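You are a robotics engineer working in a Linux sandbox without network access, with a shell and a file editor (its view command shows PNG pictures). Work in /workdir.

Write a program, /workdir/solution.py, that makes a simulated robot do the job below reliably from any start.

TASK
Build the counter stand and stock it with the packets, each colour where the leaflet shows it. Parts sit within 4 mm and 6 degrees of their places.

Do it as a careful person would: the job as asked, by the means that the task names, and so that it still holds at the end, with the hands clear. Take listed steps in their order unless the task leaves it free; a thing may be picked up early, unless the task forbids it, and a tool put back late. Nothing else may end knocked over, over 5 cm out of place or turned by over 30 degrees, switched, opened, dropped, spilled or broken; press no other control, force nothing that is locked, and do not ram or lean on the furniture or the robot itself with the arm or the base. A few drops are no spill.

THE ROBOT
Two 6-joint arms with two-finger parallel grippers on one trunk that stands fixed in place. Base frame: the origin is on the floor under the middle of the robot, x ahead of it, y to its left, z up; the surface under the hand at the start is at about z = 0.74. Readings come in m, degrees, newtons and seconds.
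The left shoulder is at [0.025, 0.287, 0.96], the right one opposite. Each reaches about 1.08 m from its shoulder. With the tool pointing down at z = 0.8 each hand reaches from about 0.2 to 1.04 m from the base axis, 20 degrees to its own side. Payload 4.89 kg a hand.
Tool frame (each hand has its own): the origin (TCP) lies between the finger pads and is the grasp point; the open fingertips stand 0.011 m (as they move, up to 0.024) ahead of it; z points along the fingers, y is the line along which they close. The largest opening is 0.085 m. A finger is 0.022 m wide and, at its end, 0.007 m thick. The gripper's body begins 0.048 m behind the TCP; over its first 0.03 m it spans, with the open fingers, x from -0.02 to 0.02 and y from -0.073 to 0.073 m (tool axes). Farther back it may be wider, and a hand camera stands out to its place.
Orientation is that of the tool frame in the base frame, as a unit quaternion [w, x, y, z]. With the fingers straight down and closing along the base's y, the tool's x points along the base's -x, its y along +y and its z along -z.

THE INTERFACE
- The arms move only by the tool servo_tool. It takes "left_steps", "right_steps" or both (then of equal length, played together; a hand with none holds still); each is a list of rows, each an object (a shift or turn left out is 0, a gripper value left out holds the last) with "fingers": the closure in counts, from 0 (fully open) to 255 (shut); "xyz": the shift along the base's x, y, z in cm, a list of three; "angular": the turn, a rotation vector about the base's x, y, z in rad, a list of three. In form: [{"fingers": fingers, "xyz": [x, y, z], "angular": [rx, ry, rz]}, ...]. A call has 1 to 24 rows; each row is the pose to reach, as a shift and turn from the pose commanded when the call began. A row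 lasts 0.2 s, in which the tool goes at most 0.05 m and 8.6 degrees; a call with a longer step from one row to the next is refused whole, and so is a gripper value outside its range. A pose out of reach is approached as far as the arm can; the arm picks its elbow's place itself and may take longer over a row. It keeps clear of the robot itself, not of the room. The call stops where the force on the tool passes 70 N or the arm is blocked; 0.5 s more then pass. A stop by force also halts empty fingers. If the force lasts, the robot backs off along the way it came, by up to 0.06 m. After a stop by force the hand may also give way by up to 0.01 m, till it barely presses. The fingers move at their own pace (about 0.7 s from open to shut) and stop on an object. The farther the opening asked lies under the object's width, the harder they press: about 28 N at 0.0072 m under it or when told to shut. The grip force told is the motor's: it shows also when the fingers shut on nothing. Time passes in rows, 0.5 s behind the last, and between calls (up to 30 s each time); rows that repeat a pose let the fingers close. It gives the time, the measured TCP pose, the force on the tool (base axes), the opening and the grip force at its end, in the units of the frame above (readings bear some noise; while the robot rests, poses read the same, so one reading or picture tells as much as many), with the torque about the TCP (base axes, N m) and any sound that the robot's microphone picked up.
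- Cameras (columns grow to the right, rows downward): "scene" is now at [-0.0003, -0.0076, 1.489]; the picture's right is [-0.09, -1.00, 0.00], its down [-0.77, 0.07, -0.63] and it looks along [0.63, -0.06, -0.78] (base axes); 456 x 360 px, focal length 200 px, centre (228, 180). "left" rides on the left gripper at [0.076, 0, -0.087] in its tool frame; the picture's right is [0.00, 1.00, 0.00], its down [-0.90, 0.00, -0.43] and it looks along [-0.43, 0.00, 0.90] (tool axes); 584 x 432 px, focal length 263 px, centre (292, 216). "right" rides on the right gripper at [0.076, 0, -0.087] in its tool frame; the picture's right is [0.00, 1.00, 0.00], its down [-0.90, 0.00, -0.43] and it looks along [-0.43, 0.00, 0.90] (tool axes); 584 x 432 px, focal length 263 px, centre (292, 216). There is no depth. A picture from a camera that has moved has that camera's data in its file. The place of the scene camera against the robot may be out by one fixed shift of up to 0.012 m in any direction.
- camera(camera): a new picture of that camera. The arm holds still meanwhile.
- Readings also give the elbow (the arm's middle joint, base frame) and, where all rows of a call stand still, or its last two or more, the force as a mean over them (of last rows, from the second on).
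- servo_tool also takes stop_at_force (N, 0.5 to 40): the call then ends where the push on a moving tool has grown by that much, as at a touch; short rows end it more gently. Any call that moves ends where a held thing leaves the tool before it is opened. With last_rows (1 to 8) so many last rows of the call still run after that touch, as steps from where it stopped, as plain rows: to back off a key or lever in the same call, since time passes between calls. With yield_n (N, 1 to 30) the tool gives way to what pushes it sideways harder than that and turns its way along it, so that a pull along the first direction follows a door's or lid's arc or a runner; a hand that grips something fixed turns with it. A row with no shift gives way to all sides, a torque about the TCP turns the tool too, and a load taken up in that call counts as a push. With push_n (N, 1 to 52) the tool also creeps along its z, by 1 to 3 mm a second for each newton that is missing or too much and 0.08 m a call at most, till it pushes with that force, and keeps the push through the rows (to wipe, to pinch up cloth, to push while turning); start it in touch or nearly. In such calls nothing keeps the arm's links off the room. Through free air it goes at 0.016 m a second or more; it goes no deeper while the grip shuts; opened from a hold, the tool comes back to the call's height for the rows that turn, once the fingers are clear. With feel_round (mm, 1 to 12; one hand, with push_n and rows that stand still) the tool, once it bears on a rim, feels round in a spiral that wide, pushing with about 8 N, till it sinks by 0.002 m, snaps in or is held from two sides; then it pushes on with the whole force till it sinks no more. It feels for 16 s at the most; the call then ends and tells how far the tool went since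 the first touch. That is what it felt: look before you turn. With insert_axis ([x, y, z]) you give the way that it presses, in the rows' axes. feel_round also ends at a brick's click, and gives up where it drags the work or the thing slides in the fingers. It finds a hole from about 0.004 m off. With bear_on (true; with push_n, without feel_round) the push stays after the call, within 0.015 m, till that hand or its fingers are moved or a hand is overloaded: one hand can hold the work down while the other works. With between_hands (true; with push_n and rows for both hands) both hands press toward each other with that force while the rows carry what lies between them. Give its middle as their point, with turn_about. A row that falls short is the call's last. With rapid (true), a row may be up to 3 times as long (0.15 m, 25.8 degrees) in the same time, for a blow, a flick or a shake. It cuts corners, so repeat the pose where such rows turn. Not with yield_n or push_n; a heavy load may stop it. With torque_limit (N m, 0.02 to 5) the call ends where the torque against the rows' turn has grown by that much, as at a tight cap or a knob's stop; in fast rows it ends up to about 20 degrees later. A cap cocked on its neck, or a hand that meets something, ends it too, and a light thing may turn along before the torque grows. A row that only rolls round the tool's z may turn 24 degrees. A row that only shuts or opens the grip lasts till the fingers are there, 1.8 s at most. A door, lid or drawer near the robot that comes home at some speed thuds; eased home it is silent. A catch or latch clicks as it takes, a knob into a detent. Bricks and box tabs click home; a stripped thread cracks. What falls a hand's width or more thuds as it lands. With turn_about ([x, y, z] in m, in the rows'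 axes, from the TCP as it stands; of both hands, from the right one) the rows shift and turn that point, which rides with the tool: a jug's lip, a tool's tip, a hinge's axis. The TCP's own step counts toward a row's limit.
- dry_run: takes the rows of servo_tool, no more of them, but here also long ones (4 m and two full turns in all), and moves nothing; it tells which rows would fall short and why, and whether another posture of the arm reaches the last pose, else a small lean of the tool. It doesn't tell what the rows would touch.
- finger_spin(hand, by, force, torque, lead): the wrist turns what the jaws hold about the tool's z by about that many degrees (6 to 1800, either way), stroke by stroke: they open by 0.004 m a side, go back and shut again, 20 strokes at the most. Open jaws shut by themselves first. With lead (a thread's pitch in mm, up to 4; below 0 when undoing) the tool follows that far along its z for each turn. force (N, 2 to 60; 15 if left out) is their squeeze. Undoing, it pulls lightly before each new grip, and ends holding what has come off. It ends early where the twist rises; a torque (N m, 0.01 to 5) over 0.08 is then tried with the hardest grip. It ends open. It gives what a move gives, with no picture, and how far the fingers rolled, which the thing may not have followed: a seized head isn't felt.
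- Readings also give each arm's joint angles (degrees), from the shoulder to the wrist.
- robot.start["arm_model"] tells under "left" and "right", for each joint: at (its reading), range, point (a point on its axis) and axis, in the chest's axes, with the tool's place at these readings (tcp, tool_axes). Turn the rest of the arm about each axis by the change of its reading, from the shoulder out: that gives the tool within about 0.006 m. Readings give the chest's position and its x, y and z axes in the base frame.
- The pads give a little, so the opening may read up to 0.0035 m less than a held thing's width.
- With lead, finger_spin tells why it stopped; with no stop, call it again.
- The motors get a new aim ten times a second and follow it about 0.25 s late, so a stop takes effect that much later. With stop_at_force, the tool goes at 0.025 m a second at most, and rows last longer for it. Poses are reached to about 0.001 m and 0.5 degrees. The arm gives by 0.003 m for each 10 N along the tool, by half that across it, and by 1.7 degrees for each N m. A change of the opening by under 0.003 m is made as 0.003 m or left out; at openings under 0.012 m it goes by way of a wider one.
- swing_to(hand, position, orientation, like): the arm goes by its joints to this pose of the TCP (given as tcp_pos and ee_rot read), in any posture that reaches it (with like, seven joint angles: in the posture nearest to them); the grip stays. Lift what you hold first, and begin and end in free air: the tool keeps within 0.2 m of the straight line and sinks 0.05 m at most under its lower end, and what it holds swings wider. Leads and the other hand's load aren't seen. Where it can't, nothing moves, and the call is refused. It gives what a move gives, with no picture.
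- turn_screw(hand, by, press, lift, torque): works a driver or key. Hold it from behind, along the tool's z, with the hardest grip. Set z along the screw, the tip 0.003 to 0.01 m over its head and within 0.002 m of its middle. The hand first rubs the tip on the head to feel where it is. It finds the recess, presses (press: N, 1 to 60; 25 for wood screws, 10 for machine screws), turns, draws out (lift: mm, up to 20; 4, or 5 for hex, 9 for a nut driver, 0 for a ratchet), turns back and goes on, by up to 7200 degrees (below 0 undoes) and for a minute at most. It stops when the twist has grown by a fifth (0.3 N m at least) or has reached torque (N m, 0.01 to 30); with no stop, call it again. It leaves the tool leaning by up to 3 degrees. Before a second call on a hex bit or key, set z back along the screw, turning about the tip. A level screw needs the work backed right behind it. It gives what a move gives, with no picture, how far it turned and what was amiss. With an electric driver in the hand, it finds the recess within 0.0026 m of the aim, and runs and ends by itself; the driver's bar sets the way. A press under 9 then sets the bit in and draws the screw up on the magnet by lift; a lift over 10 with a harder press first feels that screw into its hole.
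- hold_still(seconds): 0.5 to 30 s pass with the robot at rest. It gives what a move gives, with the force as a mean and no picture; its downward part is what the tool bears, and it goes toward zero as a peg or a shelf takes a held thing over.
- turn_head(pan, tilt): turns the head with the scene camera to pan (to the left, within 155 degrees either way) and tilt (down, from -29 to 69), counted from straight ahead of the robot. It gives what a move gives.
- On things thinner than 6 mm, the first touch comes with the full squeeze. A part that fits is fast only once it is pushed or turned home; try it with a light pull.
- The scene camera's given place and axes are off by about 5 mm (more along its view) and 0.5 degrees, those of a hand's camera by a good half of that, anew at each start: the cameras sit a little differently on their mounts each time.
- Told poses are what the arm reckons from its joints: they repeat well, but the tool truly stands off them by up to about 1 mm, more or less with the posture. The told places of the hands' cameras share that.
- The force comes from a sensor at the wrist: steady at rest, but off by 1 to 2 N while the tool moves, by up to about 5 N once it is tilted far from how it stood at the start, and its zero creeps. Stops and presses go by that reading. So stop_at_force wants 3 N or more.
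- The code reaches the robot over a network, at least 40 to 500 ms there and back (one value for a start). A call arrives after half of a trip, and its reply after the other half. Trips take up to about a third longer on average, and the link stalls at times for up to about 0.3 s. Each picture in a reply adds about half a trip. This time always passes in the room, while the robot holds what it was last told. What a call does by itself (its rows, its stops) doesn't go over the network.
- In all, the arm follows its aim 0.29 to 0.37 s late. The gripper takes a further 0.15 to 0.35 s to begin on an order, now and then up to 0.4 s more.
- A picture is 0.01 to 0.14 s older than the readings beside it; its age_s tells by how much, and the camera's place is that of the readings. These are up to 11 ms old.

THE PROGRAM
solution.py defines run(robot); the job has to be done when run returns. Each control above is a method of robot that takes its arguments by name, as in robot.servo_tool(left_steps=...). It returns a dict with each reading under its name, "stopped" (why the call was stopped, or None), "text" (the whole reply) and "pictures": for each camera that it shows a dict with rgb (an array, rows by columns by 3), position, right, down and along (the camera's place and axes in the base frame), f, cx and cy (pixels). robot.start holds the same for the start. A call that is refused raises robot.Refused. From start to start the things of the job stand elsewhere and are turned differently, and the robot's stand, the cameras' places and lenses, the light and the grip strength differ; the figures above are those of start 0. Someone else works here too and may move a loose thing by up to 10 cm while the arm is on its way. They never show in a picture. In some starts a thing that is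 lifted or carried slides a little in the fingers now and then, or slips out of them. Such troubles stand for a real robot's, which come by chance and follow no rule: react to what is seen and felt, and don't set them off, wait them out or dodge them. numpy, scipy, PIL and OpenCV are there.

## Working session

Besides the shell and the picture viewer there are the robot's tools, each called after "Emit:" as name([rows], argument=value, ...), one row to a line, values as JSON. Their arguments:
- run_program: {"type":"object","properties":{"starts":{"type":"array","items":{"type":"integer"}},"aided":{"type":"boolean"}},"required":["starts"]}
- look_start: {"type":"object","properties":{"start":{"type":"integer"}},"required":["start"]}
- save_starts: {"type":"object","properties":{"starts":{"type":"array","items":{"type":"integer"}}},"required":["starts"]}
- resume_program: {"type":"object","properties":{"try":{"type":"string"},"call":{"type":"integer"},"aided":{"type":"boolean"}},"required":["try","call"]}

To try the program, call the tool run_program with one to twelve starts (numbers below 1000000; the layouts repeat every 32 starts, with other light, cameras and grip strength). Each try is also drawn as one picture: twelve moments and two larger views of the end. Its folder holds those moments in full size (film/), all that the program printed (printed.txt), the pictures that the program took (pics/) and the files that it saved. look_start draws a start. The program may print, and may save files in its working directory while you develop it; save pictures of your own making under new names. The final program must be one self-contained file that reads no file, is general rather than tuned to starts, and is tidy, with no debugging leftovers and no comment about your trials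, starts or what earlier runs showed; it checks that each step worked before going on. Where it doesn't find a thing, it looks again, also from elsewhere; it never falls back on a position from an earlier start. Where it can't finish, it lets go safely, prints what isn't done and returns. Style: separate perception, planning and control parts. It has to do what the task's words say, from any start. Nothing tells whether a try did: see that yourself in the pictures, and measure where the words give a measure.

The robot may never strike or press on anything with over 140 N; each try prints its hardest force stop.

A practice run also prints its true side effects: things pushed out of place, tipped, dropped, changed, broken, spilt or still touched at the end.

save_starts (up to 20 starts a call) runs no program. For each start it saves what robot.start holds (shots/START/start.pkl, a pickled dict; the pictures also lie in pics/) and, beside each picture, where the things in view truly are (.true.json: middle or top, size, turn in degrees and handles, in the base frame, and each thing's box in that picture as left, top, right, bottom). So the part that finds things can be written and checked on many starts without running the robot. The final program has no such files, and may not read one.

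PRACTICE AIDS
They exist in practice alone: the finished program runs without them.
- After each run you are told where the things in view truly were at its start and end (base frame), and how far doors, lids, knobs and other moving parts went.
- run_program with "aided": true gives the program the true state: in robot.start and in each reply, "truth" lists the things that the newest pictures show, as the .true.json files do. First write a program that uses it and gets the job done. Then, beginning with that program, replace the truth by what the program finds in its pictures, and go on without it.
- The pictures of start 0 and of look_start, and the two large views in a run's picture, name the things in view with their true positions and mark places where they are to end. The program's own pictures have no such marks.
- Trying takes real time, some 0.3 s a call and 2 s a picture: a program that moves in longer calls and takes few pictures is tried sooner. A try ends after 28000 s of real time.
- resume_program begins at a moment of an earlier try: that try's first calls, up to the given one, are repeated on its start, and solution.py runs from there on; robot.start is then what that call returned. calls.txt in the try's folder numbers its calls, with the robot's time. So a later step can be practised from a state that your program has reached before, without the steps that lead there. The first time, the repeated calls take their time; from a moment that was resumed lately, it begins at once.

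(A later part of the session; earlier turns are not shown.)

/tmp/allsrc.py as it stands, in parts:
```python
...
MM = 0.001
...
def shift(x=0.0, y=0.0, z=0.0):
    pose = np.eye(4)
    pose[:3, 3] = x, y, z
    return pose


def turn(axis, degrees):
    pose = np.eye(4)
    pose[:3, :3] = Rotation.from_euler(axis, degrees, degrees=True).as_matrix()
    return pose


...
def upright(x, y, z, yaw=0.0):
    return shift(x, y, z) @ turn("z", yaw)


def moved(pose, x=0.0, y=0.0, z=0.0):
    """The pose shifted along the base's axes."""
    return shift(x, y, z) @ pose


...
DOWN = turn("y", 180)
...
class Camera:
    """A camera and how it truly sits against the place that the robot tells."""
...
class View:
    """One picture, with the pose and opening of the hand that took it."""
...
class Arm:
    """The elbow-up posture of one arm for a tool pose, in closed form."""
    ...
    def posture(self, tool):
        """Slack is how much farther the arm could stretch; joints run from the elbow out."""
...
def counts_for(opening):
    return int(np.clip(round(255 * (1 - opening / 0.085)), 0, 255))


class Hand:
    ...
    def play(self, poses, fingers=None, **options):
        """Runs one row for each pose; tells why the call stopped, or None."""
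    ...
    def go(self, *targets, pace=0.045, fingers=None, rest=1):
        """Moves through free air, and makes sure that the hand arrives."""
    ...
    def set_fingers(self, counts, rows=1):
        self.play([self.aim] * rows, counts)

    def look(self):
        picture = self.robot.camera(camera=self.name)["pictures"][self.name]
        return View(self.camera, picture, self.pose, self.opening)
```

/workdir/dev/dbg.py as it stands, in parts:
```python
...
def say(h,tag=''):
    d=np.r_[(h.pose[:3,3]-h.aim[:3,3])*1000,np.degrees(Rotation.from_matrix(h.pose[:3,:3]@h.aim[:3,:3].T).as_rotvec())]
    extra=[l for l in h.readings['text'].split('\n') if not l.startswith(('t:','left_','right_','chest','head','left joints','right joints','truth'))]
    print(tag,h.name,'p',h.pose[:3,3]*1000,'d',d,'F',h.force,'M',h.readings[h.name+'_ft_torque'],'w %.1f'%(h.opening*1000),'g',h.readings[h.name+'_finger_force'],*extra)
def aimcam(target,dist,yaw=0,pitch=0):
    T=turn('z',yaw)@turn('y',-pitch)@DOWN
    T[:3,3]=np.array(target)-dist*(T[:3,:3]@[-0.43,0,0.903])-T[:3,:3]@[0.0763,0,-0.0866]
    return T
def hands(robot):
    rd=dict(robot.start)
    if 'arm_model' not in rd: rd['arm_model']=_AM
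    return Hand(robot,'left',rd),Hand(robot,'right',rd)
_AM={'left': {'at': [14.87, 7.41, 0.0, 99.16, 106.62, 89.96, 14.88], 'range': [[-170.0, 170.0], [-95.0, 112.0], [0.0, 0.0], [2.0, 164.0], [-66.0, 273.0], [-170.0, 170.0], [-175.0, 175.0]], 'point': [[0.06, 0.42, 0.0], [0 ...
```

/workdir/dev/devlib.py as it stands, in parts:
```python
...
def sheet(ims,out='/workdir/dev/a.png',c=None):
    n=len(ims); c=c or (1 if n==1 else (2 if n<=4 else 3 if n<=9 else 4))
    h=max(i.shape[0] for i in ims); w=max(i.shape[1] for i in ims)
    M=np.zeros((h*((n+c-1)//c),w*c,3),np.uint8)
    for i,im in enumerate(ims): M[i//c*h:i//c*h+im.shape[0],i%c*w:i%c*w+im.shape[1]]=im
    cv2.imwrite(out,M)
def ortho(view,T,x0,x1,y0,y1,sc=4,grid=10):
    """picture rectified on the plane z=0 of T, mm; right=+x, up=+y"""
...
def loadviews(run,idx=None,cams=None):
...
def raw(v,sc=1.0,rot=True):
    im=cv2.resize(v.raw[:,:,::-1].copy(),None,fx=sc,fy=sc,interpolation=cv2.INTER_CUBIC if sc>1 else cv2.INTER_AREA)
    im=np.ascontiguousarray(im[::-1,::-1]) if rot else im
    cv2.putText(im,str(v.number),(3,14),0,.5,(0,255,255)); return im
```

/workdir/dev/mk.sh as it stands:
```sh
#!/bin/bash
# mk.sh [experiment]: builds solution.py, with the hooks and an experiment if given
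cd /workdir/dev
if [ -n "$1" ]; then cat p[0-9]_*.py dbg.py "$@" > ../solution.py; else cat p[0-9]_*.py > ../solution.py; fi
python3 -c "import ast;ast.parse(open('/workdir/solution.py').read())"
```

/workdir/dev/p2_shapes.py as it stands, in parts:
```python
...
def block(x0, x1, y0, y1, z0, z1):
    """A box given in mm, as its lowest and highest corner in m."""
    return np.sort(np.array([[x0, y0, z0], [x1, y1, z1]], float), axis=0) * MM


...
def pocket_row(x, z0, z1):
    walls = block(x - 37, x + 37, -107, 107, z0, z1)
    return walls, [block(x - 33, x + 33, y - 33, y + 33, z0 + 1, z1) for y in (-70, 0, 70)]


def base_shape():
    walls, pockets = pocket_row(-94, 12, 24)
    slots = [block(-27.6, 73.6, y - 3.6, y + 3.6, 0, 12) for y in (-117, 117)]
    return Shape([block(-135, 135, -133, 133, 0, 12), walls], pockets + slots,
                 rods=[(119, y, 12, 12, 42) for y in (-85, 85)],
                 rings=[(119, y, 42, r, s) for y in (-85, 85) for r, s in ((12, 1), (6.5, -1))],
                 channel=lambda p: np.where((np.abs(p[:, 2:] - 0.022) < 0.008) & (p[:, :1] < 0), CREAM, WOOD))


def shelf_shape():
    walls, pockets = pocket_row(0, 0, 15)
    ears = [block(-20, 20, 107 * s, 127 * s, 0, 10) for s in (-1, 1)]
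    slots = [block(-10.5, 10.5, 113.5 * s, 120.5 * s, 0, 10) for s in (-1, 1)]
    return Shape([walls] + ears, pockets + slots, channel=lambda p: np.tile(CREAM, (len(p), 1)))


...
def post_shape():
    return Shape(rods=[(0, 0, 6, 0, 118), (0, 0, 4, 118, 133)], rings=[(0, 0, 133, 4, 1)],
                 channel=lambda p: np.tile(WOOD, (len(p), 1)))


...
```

View /workdir/dev/a.png

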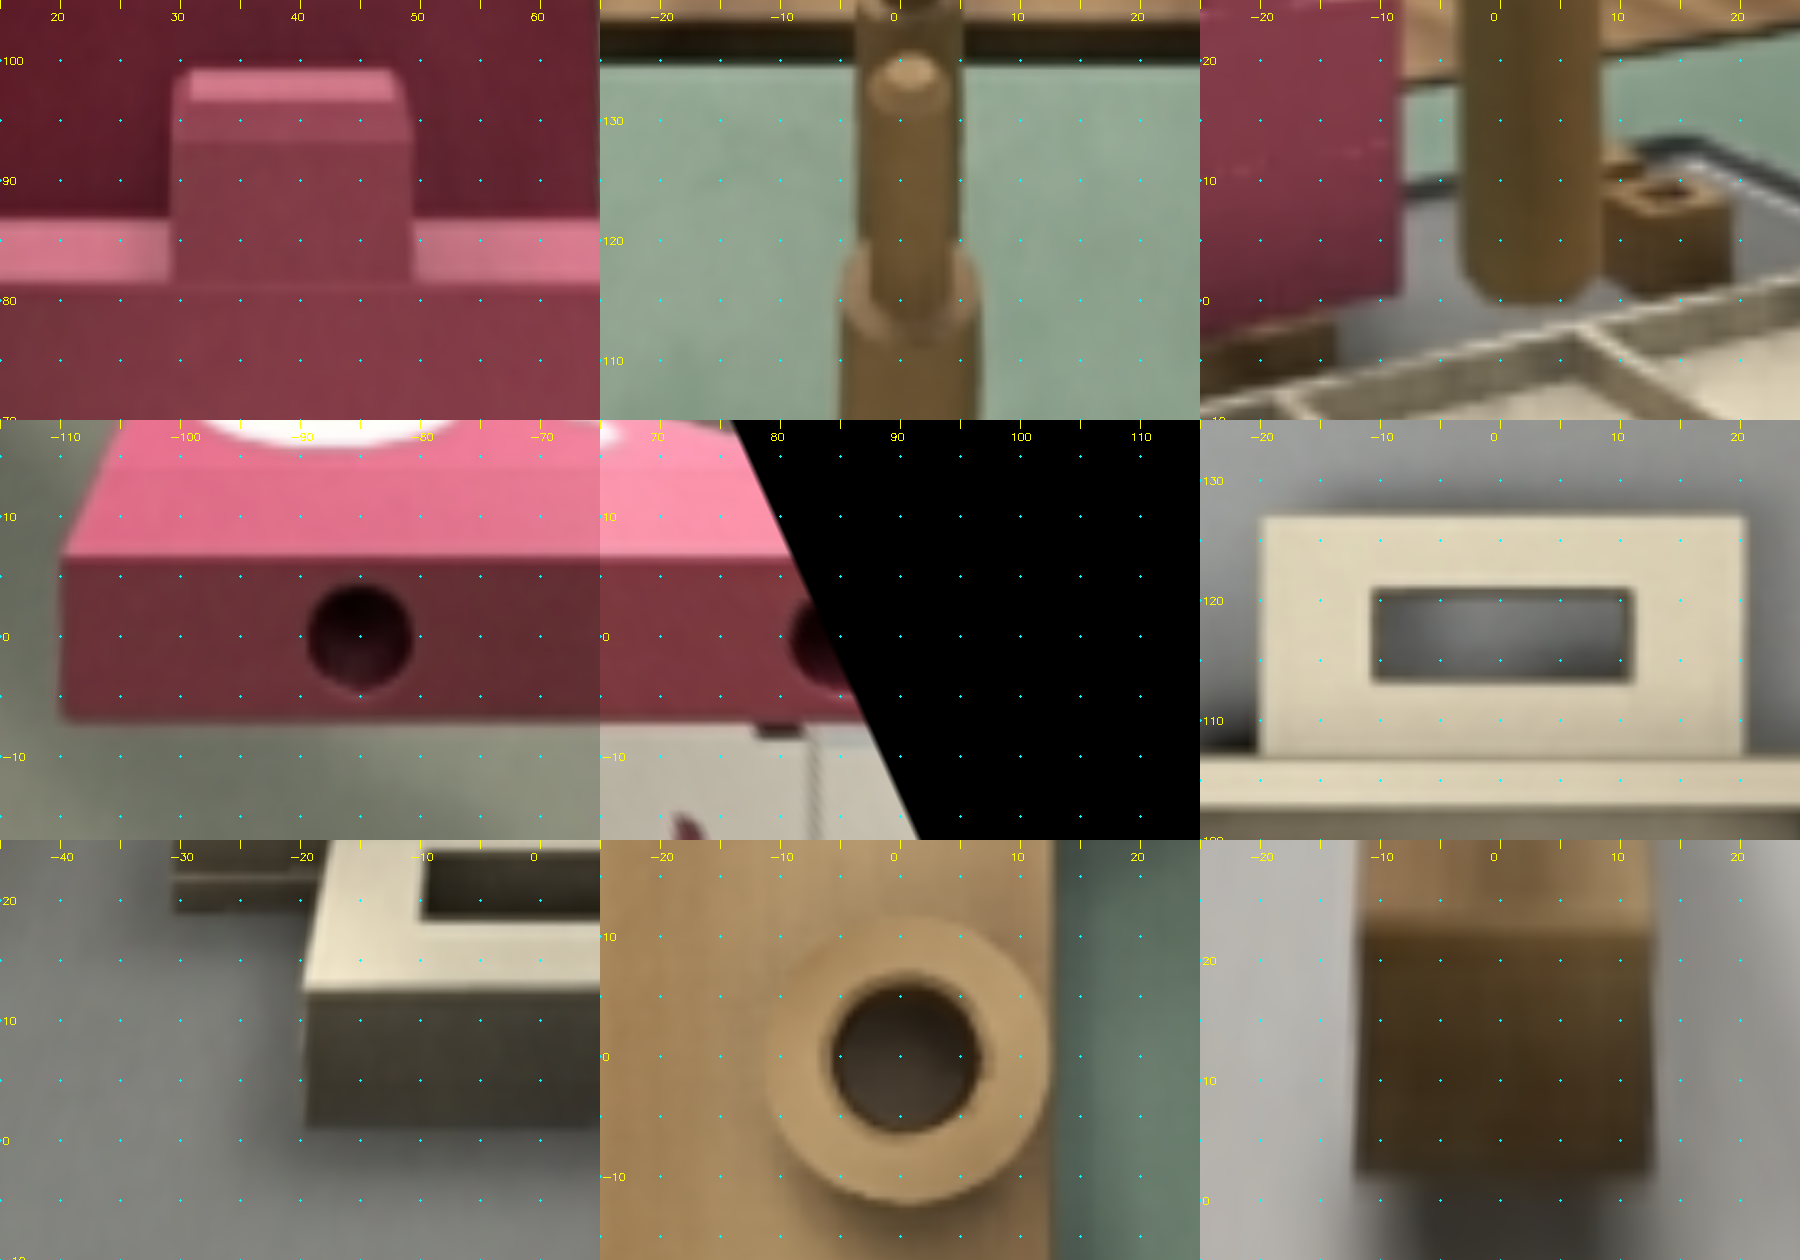

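```bash
cd /workdir/dev; python3 - <<'E'
s=open('p2_shapes.py').read()
s=s.replace("pocket_row(-94, 12, 24)","pocket_row(-94, 12, 24)").replace("block(-27.6, 73.6, y - 3.6, y + 3.6, 0, 12)","block(-27.55, 73.55, y - 3.55, y + 3.55, 0, 12.6)").replace("block(-135, 135, -133, 133, 0, 12)","block(-135, 135, -133, 133, 0, 12.6)").replace("(119, y, 12, 12, 42)","(119.6, y, 12, 13, 41.5)").replace("(119, y, 42, r, s)","(119.6, y, 41.5, r, s)").replace("((12, 1), (6.5, -1))","((12, 1), (6.6, -1))")
s=s.replace("block(-20, 20, 107 * s, 127 * s, 0, 10)","block(-20, 20, 107 * s, 127 * s, 0, 12)").replace("block(-10.5, 10.5, 113.5 * s, 120.5 * s, 0, 10)","block(-10.8, 10.8, 113.2 * s, 120.8 * s, 0, 12)")
s=s.replace("rods=[(0, 0, 6, 0, 118), (0, 0, 4, 118, 133)], rings=[(0, 0, 133, 4, 1)]","rods=[(0, 0, 6, 2, 115), (0, 0, 4, 117, 131)], rings=[(0, 0, 133, 2, 1)]")
open('p2_shapes.py','w').write(s)
E
cat > e3.py <<'E'
def tr(robot,H,near):
    v=H.look()
    c=[t for t in v.truth if t['name']=='shop packet']
    t=min(c,key=lambda t:np.hypot(t['centre'][0]-near[0],t['centre'][1]-near[1])); print('   truth',t['centre'],t['yaw'],t['tilt'],t['size'],{k:x for k,x in t.items() if k not in('centre','yaw','tilt','size','name','box')})
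def run(robot):
    L,R=hands(robot)
    L.go(shift(0.5,0.35,1.02)@DOWN)
    P=[0.462,-0.422,0.749]
    R.go(aimcam(P,0.16,0,-25)); tr(robot,R,P)
    R.go(aimcam(P,0.16,0,0)); R.look()
    R.go(aimcam(P,0.16,0,30)); R.look()
    R.go(aimcam([0.565,-0.329,0.753],0.16,0,-25)); R.look()
    R.go(aimcam([0.565,-0.329,0.753],0.16,90,35)); R.look()
    # touch flange and top
    Q=np.array([0.565,-0.329])
    for dx in (-0.06,-0.035,0.0):
        T=shift(Q[0]+dx*(1 if dx>-0.05 else -0.7),Q[1],0.744+0.024)@DOWN
        if dx<-0.05: T=shift(0.5,-0.3,0.74+0.024)@DOWN
        R.go(moved(T,z=0.06),moved(T,z=0.025),fingers=255); 
        R.play([moved(T,z=0.025-0.002*i) for i in range(1,16)],stop_at_force=3); say(R,'touch %.3f'%dx)
        R.go(moved(T,z=0.06))
    tr(robot,R,Q)
    # close on the flange edges
    T=shift(*Q,0.744+0.020)@DOWN
    R.go(moved(T,z=0.05),fingers=counts_for(0.075)); R.go(T,pace=0.01)
    for w in (66,60,56,52,48,44,40,36):
        R.set_fingers(counts_for(w*MM),2); say(R,'close %d'%w)
        if R.readings['right_finger_force']>5: break
    R.look()
    R.go(moved(T,z=0.05),pace=0.01); say(R); tr(robot,R,Q)
    R.go(T,pace=0.01); R.set_fingers(counts_for(0.075)); R.go(moved(T,z=0.08)); tr(robot,R,Q)
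    Q=np.array([0.647,-0.329])
    T=shift(*Q,0.744+0.024)@DOWN
    R.go(moved(T,z=0.05),fingers=counts_for(0.048)); R.go(moved(T,z=0.02))
    R.play([moved(T,z=0.02-0.002*i) for i in range(1,13)],stop_at_force=3); say(R,'down')
    R.go(moved(R.aim,z=0.0015))
    for w in (44,41,38,35,32,29):
        R.set_fingers(counts_for(w*MM),2); say(R,'close %d'%w)
        if R.readings['right_finger_force']>5: break
    R.look()
    R.go(moved(T,z=0.05),pace=0.01); say(R); tr(robot,R,Q)
    S=shift(0.5,-0.1,0.95)@DOWN
    R.go(S); L.go(aimcam([0.5,-0.1,0.925],0.17,-90,62)); L.look()
    L.go(shift(0.5,0.35,1.02)@DOWN)
    R.go(aimcam([0.88,-0.47,0.83],0.2,0,35)); R.look()
E
./mk.sh e3.py
```

```text
(no output)
```

Emit:
run_program(starts=[14], aided=true)

```text
start 14: the program crashed; ended at 10 s after 6 calls; force stops 0; side effects: none; picture: runs/009_start14/film.png
truly, at the start (base frame, m): stand base middle [0.655, -0.115, 0.761], turned -90.0 degrees; stepped side middle [0.61, 0.337, 0.791], turned -90.0 degrees; pocket shelf middle [0.67, 0.213, 0.751], turned 0.0 degrees; sign post middle [0.76, 0.337, 0.81], turned -90.0 degrees; stepped side middle [0.61, 0.297, 0.791], turned -90.0 degrees; pocket shelf middle [0.67, 0.11, 0.751], turned 0.0 degrees; sign post middle [0.76, 0.297, 0.81], turned -90.0 degrees; header sign middle [0.805, -0.415, 0.774], turned -90.0 degrees; shop packet middle [0.462, -0.422, 0.749], turned 116.0 degrees; shop packet middle [0.729, -0.329, 0.753], turned -90.0 degrees; shop packet middle [0.565, -0.414, 0.753], turned -85.0 degrees; shop packet middle [0.647, -0.499, 0.753], turned -95.0 degrees; shop packet middle [0.565, -0.329, 0.753], turned -90.0 degrees; shop packet middle [0.647, -0.414, 0.753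], turned -85.0 degrees; shop packet middle [0.729, -0.499, 0.753], turned -95.0 degrees; shop packet middle [0.647, -0.329, 0.753], turned -90.0 degrees
truly, at the end (base frame, m): stand base middle [0.655, -0.115, 0.761], turned -90.0 degrees; stepped side middle [0.61, 0.337, 0.791], turned -90.0 degrees; pocket shelf middle [0.67, 0.213, 0.751], turned 0.0 degrees; sign post middle [0.76, 0.337, 0.81], turned -90.0 degrees; stepped side middle [0.61, 0.297, 0.791], turned -90.0 degrees; pocket shelf middle [0.67, 0.11, 0.751], turned 0.0 degrees; sign post middle [0.76, 0.297, 0.81], turned -90.0 degrees; header sign middle [0.805, -0.415, 0.774], turned -90.0 degrees; shop packet middle [0.462, -0.422, 0.749], turned 116.0 degrees; shop packet middle [0.729, -0.329, 0.753], turned -90.0 degrees; shop packet middle [0.565, -0.414, 0.753], turned -85.0 degrees; shop packet middle [0.647, -0.499, 0.753], turned -95.0 degrees; shop packet middle [0.565, -0.329, 0.753], turned -90.0 degrees; shop packet middle [0.647, -0.414, 0.753], turned -85.0 degrees; shop packet middle [0.729, -0.499, 0.753], turned -95.0 degrees; shop packet middle [0.647, -0.329, 0.753], turned -90.0 degrees
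   [view 0 right]
   truth [0.462, -0.422, 0.749] 116.0 0 [0.058, 0.06, 0.017] {'foot_top_z': [0.74, 0.757]}
   [view 1 right]
Traceback (most recent call last):
  File "solution.py", line 645, in run
    R.go(aimcam(P,0.16,0,30)); R.look()
    ~~~~^^^^^^^^^^^^^^^^^^^^^
  File "solution.py", line 592, in go
    raise Setback(f"the {self.name} hand fell short by {distance / MM:.0f} mm")
<run_path>.Setback: the right hand fell short by 4 mm
```

```bash
cd /workdir/dev; cat > t3.py <<'E'
from devlib import *
V,C=loadviews(9)
sheet([raw(V[i]) for i in (0,1,2,3,4,6,10,11,12) if i in V])
E
python3 t3.py; head -32 ../runs/009*/printed.txt | cut -c1-200 | sed 's/d \[[^]]*\]//; s/M \[[^]]*\]//'
```

```text
   [view 0 right]
   truth [0.462, -0.422, 0.749] 116.0 0 [0.058, 0.06, 0.017] {'foot_top_z': [0.74, 0.757]}
   [view 1 right]
Traceback (most recent call last):
  File "solution.py", line 645, in run
    R.go(aimcam(P,0.16,0,30)); R.look()
    ~~~~^^^^^^^^^^^^^^^^^^^^^
  File "solution.py", line 592, in go
    raise Setback(f"the {self.name} hand fell short by {distance / MM:.0f} mm")
<run_path>.Setback: the right hand fell short by 4 mm
```

View /workdir/dev/a.png

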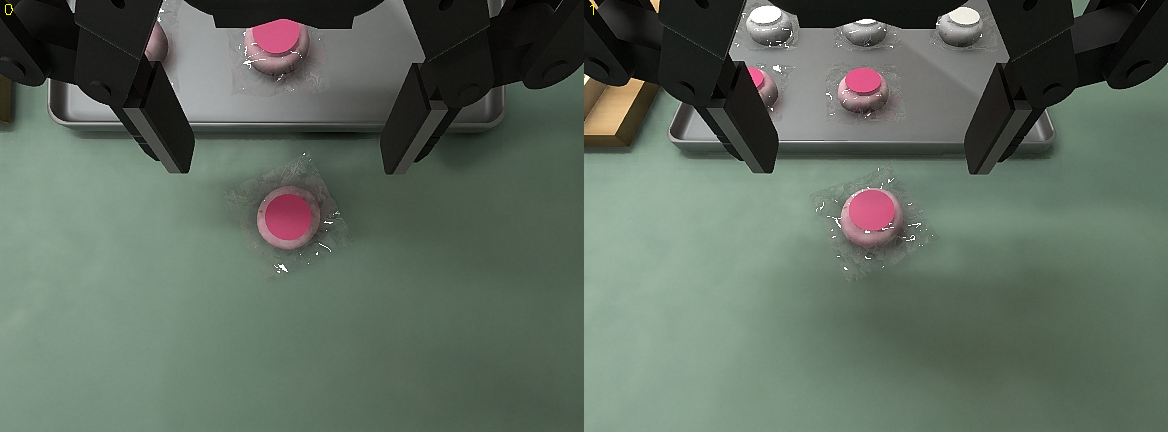

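```bash
cd /workdir/dev; cat > t4.py <<'E'
from devlib import *
exec(open('dbg.py').read())
A=Arm(_AM['right'],[0,0,.96])
print(A.posture(aimcam([0.462,-0.422,0.749],0.16,0,30)))
E
python3 t4.py; sed -i 's/R.go(aimcam(P,0.16,0,30)); R.look()/R.go(aimcam(P,0.16,90,30)); R.look()/' e3.py; ./mk.sh e3.py
```

```text
Posture(slack=np.float64(0.6853872393953414), roll=np.float64(-28.104902765018647), bend=np.float64(15.215388599924497), joints=array([[ 0.18, -0.5 ,  1.36],
       [ 0.17, -0.49,  0.97],
       [ 0.24, -0.37,  0.97],
       [ 0.32, -0.42,  1.01]]))
```

Emit:
run_program(starts=[14], aided=true)

```text
start 14: the program crashed; ended at 80 s after 44 calls; force stops 0; side effects: none; picture: runs/010_start14/film.png
truly, at the start (base frame, m): stand base middle [0.655, -0.115, 0.761], turned -90.0 degrees; stepped side middle [0.61, 0.337, 0.791], turned -90.0 degrees; pocket shelf middle [0.67, 0.213, 0.751], turned 0.0 degrees; sign post middle [0.76, 0.337, 0.81], turned -90.0 degrees; stepped side middle [0.61, 0.297, 0.791], turned -90.0 degrees; pocket shelf middle [0.67, 0.11, 0.751], turned 0.0 degrees; sign post middle [0.76, 0.297, 0.81], turned -90.0 degrees; header sign middle [0.805, -0.415, 0.774], turned -90.0 degrees; shop packet middle [0.462, -0.422, 0.749], turned 116.0 degrees; shop packet middle [0.729, -0.329, 0.753], turned -90.0 degrees; shop packet middle [0.565, -0.414, 0.753], turned -85.0 degrees; shop packet middle [0.647, -0.499, 0.753], turned -95.0 degrees; shop packet middle [0.565, -0.329, 0.753], turned -90.0 degrees; shop packet middle [0.647, -0.414, 0.753], turned -85.0 degrees; shop packet middle [0.729, -0.499, 0.753], turned -95.0 degrees; shop packet middle [0.647, -0.329, 0.753], turned -90.0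 degrees
truly, at the end (base frame, m): stand base middle [0.655, -0.115, 0.761], turned -90.0 degrees; stepped side middle [0.61, 0.337, 0.791], turned -90.0 degrees; pocket shelf middle [0.67, 0.213, 0.751], turned 0.0 degrees; sign post middle [0.76, 0.337, 0.81], turned -90.0 degrees; stepped side middle [0.61, 0.297, 0.791], turned -90.0 degrees; pocket shelf middle [0.67, 0.11, 0.751], turned 0.0 degrees; sign post middle [0.76, 0.297, 0.81], turned -90.0 degrees; header sign middle [0.805, -0.415, 0.774], turned -90.0 degrees; shop packet middle [0.462, -0.422, 0.749], turned 116.0 degrees; shop packet middle [0.729, -0.329, 0.753], turned -90.0 degrees; shop packet middle [0.565, -0.414, 0.753], turned -85.0 degrees; shop packet middle [0.647, -0.499, 0.753], turned -95.0 degrees; shop packet middle [0.568, -0.329, 0.753], turned -90.0 degrees; shop packet middle [0.647, -0.414, 0.753], turned -85.0 degrees; shop packet middle [0.729, -0.499, 0.753], turned -95.0 degrees; shop packet middle [0.647, -0.329, 0.753], turned -91.0 degrees
s on the row's line, as far along as the tool got
   [view 5 right]
   truth [0.568, -0.329, 0.753] -90.0 0 [0.058, 0.06, 0.017] {'foot_top_z': [0.744, 0.761]}
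close 66 right p [ 565.1 -328.8  764.2] d [ 0.1   0.2   0.2   0.   -0.23 -0.23] F [-0.1  0.   1. ] M [-0.01, 0.01, 0.0] w 66.4 g 0.0
close 60 right p [ 565.2 -328.8  764.3] d [ 0.2   0.2   0.3   0.   -0.23 -0.23] F [-0.2  0.2  1.1] M [-0.03, -0.01, 0.02] w 60.4 g 0.0
close 56 right p [ 565.2 -328.8  764.3] d [ 0.2   0.2   0.3   0.   -0.23 -0.23] F [-0.1  0.   1.2] M [-0.01, 0.01, 0.02] w 57.2 g 1.7
close 52 right p [ 565.1 -328.8  764.5] d [ 0.1   0.2   0.5   0.   -0.23 -0.23] F [-0.2  0.1  1.8] M [-0.02, 0.01, 0.01] w 57.2 g 12.1
   [view 6 right]
 right p [ 565.1 -328.9  814.2] d [ 0.1   0.1   0.2   0.   -0.23 -0.23] F [-0.2  0.1  0.1] M [-0.05, 0.0, 0.0] w 57.2 g 11.2
   [view 7 right]
   truth [0.568, -0.329, 0.802] -91.0 0 [0.058, 0.06, 0.017] {'foot_top_z': [0.794, 0.811]}
   [view 8 right]
   truth [0.568, -0.329, 0.753] -90.0 0 [0.058, 0.06, 0.017] {'foot_top_z': [0.744, 0.761]}
down right p [ 647.2 -329.1  776.9] d [0. 0. 0. 0. 0. 0.] F [0.4 0.1 1.8] M [0.04, 0.08, -0.01] w 48.4 g 0.5 stopped in row 8 (right hand): the force on the tool changed by as much as was asked; the commanded pose now lies on the row's line, as far along as the tool got
close 44 right p [ 647.1 -329.1  779. ] d [-0.1   0.    0.6  -0.11  0.   -0.  ] F [-0.1 -0.1  1.1] M [0.02, -0.01, 0.0] w 44.0 g 0.1
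close 41 right p [ 647.2 -329.   779.7] d [ 0.    0.1   1.3  -0.11  0.   -0.  ] F [-0.2  0.1  3.1] M [-0.02, -0.01, -0.01] w 41.2 g 1.9
close 38 right p [ 647.4 -329.4  780.5] d [ 0.2  -0.3   2.1  -0.11 -0.11 -0.  ] F [-0.3 -0.3  4.3] M [0.02, 0.06, -0.01] w 39.2 g 3.5
close 35 right p [ 647.6 -329.1  781.7] d [ 0.4   0.    3.3  -0.11 -0.11 -0.  ] F [-0.7 -0.6  6.7] M [0.03, 0.08, 0.0] w 36.8 g 6.0
   [view 9 right]
Traceback (most recent call last):
  File "solution.py", line 675, in run
    R.go(moved(T,z=0.05),pace=0.01); say(R); tr(robot,R,Q)
    ~~~~^^^^^^^^^^^^^^^^^^^^^^^^^^^
  File "solution.py", line 588, in go
    raise Setback(f"the {self.name} hand {stopped}")
<run_path>.Setback: the right hand stopped in row 4 (right hand): the held thing left the tool; the commanded pose is now the measured one
```

```bash
cd /workdir/dev; sed -i 's/loadviews(9)/loadviews(10)/' t3.py; python3 t3.py; head -12 ../runs/010*/printed.txt | cut -c1-200 | sed 's/d \[[^]]*\]//; s/M \[[^]]*\]//'
```

```text
   [view 0 right]
   truth [0.462, -0.422, 0.749] 116.0 0 [0.058, 0.06, 0.017] {'foot_top_z': [0.74, 0.757]}
   [view 1 right]
   [view 2 right]
   [view 3 right]
   [view 4 right]
touch -0.060 right p [ 500.  -299.7  763.9]  F [-0.2  0.1  1.5]  w 0.0 g 18.8 stopped in row 15 (right hand): the force on the tool changed by as much as was
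touch -0.035 right p [ 529.9 -329.1  779.9]  F [-0.1  0.4  0.4]  w 0.0 g 18.8 stopped in row 9 (right hand): the force on the tool changed by as much as was a
touch 0.000 right p [ 564.7 -329.4  784.8]  F [0.  0.3 0.6]  w 0.0 g 13.4 stopped in row 6 (right hand): the force on the tool changed by as much as was asked
   [view 5 right]
   truth [0.568, -0.329, 0.753] -90.0 0 [0.058, 0.06, 0.017] {'foot_top_z': [0.744, 0.761]}
close 66 right p [ 565.1 -328.8  764.2]  F [-0.1  0.   1. ]  w 66.4 g 0.0
```

View /workdir/dev/a.png

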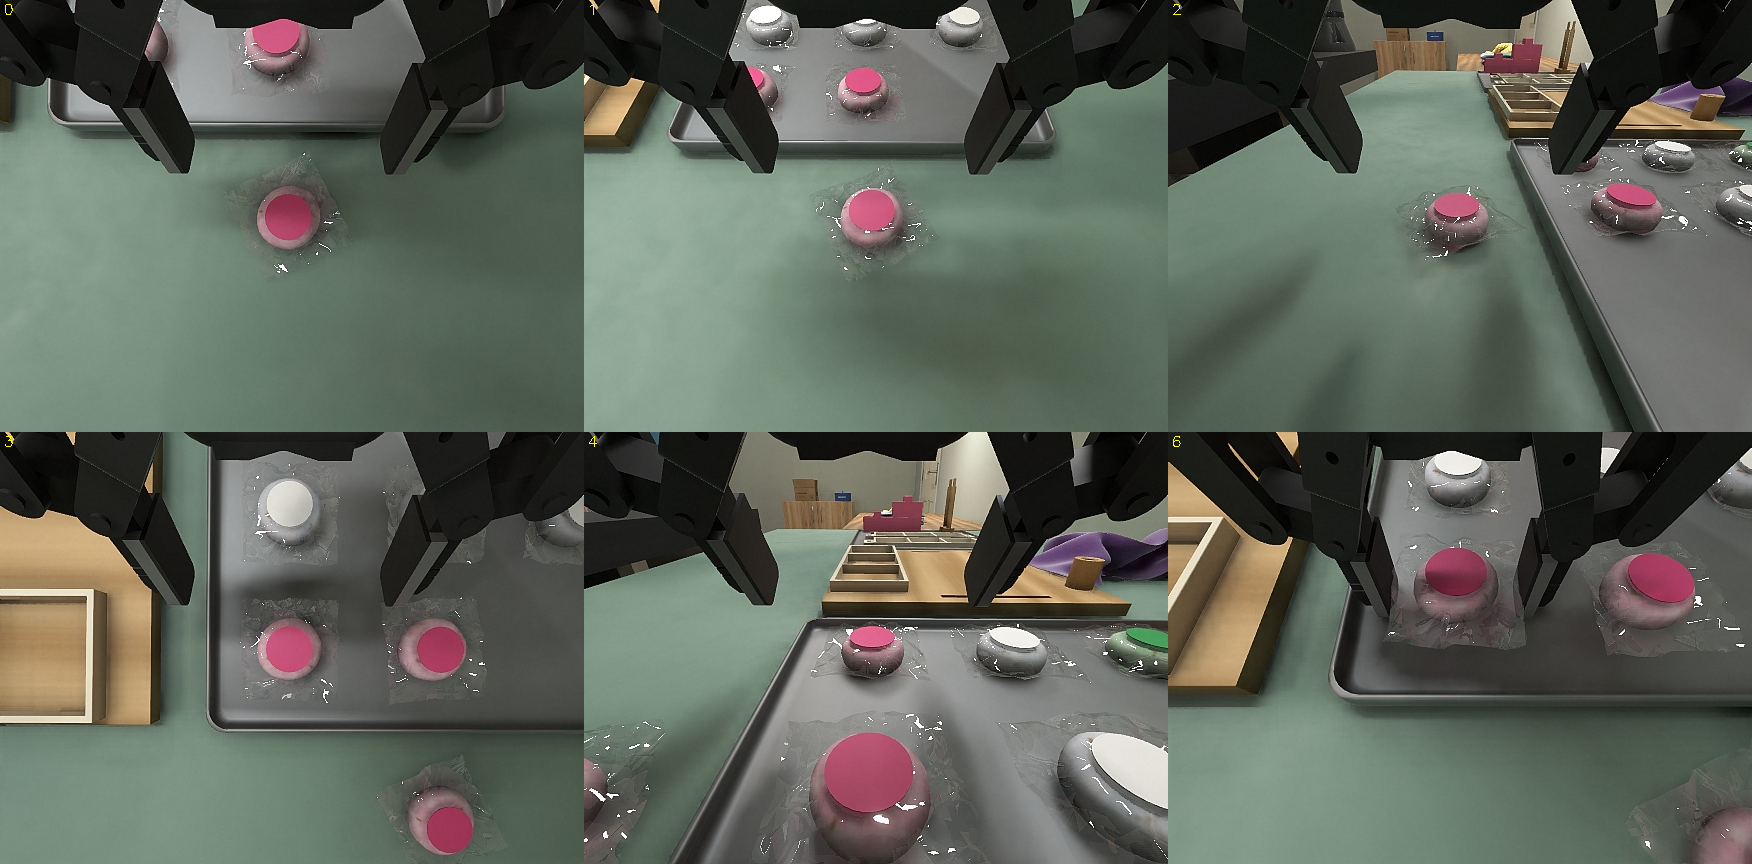

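```bash
cd /workdir/dev; cat > e4.py <<'E'
def run(robot):
    L,R=hands(robot)
    L.go(shift(0.5,0.35,1.02)@DOWN)
    R.go(aimcam([0.88,-0.53,0.81],0.2,0,30)); R.look()
    R.go(aimcam([0.88,-0.42,0.86],0.33,0,30)); R.look()
    R.go(aimcam([0.8,-0.5,0.8],0.45,-50,20)); R.look()
    R.go(shift(0.55,-0.3,1.1)@DOWN); R.look()
    L.go(shift(0.55,0.2,1.1)@DOWN); L.look()
    R.go(shift(0.55,-0.5,1.1)@DOWN)
    L.go(shift(0.55,0.15,0.95)@turn('z',90)@DOWN,fingers=counts_for(0.03))
    R.go(aimcam([0.55,0.15,1.0],0.36,90,62)); R.look()
    L.go(shift(0.55,0.15,0.95)@DOWN); R.look()
    L.go(shift(0.55,0.15,0.95)@turn('z',-90)@DOWN,fingers=0); R.look()
    R.go(aimcam([0.55,0.15,1.08],0.5,90,62)); R.look()
    print([ (t['name'],t['centre'],t['size']) for v in (L.look(),) for t in v.truth if 'tray' in t['name']])
E
./mk.sh e4.py; grep -ho '"name": "[a-z ]*tray"[^}]*' ../shots/*/pics/*.true.json | head -3; python3 - <<'E'
from devlib import *
ims=[]
for s in range(32):
    st=pickle.load(open(f'../shots/{s}/start.pkl','rb')); v=View(Camera('r'),st['pictures']['right'])
    T=json.load(open(f'../shots/{s}/pics/000_scene.true.json'))['things']+json.load(open(f'../shots/{s}/pics/000_right.true.json'))['things']
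    h=[t for t in T if t['name']=='header sign'][0]['centre']
    ims.append(ortho(v,upright(h[0]+.035,h[1],.74,-90)@turn('x',60),-20,200,0,130,1.0,1000))
sheet(ims,c=8)
E
```

```text
"name": "stand parts tray", "centre": [0.72, 0.315, 0.753], "size": [0.33, 0.31, 0.026], "yaw": -90.0, "tilt": 0, "foot_top_z": [0.74, 0.766], "box": [248, 189, 487, 348]
"name": "stand parts tray", "centre": [0.72, 0.315, 0.753], "size": [0.33, 0.31, 0.026], "yaw": -90.0, "tilt": 0, "foot_top_z": [0.74, 0.766], "box": [471, 141, 584, 311]
"name": "stand parts tray", "centre": [0.72, 0.315, 0.753], "size": [0.33, 0.31, 0.026], "yaw": -90.0, "tilt": 0, "foot_top_z": [0.74, 0.766], "box": [116, 157, 191, 205]
```

Emit:
run_program(starts=[14], aided=true)

```text
start 14: the program ran to its end; ended at 42 s after 22 calls; force stops 0; side effects: none; picture: runs/011_start14/film.png
truly, at the start (base frame, m): stand base middle [0.655, -0.115, 0.761], turned -90.0 degrees; stepped side middle [0.61, 0.337, 0.791], turned -90.0 degrees; pocket shelf middle [0.67, 0.213, 0.751], turned 0.0 degrees; sign post middle [0.76, 0.337, 0.81], turned -90.0 degrees; stepped side middle [0.61, 0.297, 0.791], turned -90.0 degrees; pocket shelf middle [0.67, 0.11, 0.751], turned 0.0 degrees; sign post middle [0.76, 0.297, 0.81], turned -90.0 degrees; header sign middle [0.805, -0.415, 0.774], turned -90.0 degrees; shop packet middle [0.462, -0.422, 0.749], turned 116.0 degrees; shop packet middle [0.729, -0.329, 0.753], turned -90.0 degrees; shop packet middle [0.565, -0.414, 0.753], turned -85.0 degrees; shop packet middle [0.647, -0.499, 0.753], turned -95.0 degrees; shop packet middle [0.565, -0.329, 0.753], turned -90.0 degrees; shop packet middle [0.647, -0.414, 0.753], turned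 -85.0 degrees; shop packet middle [0.729, -0.499, 0.753], turned -95.0 degrees; shop packet middle [0.647, -0.329, 0.753], turned -90.0 degrees
truly, at the end (base frame, m): stand base middle [0.655, -0.115, 0.761], turned -90.0 degrees; stepped side middle [0.61, 0.337, 0.791], turned -90.0 degrees; pocket shelf middle [0.67, 0.213, 0.751], turned 0.0 degrees; sign post middle [0.76, 0.337, 0.81], turned -90.0 degrees; stepped side middle [0.61, 0.297, 0.791], turned -90.0 degrees; pocket shelf middle [0.67, 0.11, 0.751], turned 0.0 degrees; sign post middle [0.76, 0.297, 0.81], turned -90.0 degrees; header sign middle [0.805, -0.415, 0.774], turned -90.0 degrees; shop packet middle [0.462, -0.422, 0.749], turned 116.0 degrees; shop packet middle [0.729, -0.329, 0.753], turned -90.0 degrees; shop packet middle [0.565, -0.414, 0.753], turned -85.0 degrees; shop packet middle [0.647, -0.499, 0.753], turned -95.0 degrees; shop packet middle [0.565, -0.329, 0.753], turned -90.0 degrees; shop packet middle [0.647, -0.414, 0.753], turned -85.0 degrees; shop packet middle [0.729, -0.499, 0.753], turned -95.0 degrees; shop packet middle [0.647, -0.329, 0.753], turned -90.0 degrees
   [view 0 right]
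   [view 1 right]
   [view 2 right]
   [view 3 right]
   [view 4 left]
   [view 5 right]
   [view 6 right]
   [view 7 right]
   [view 8 right]
   [view 9 left]
[]
```

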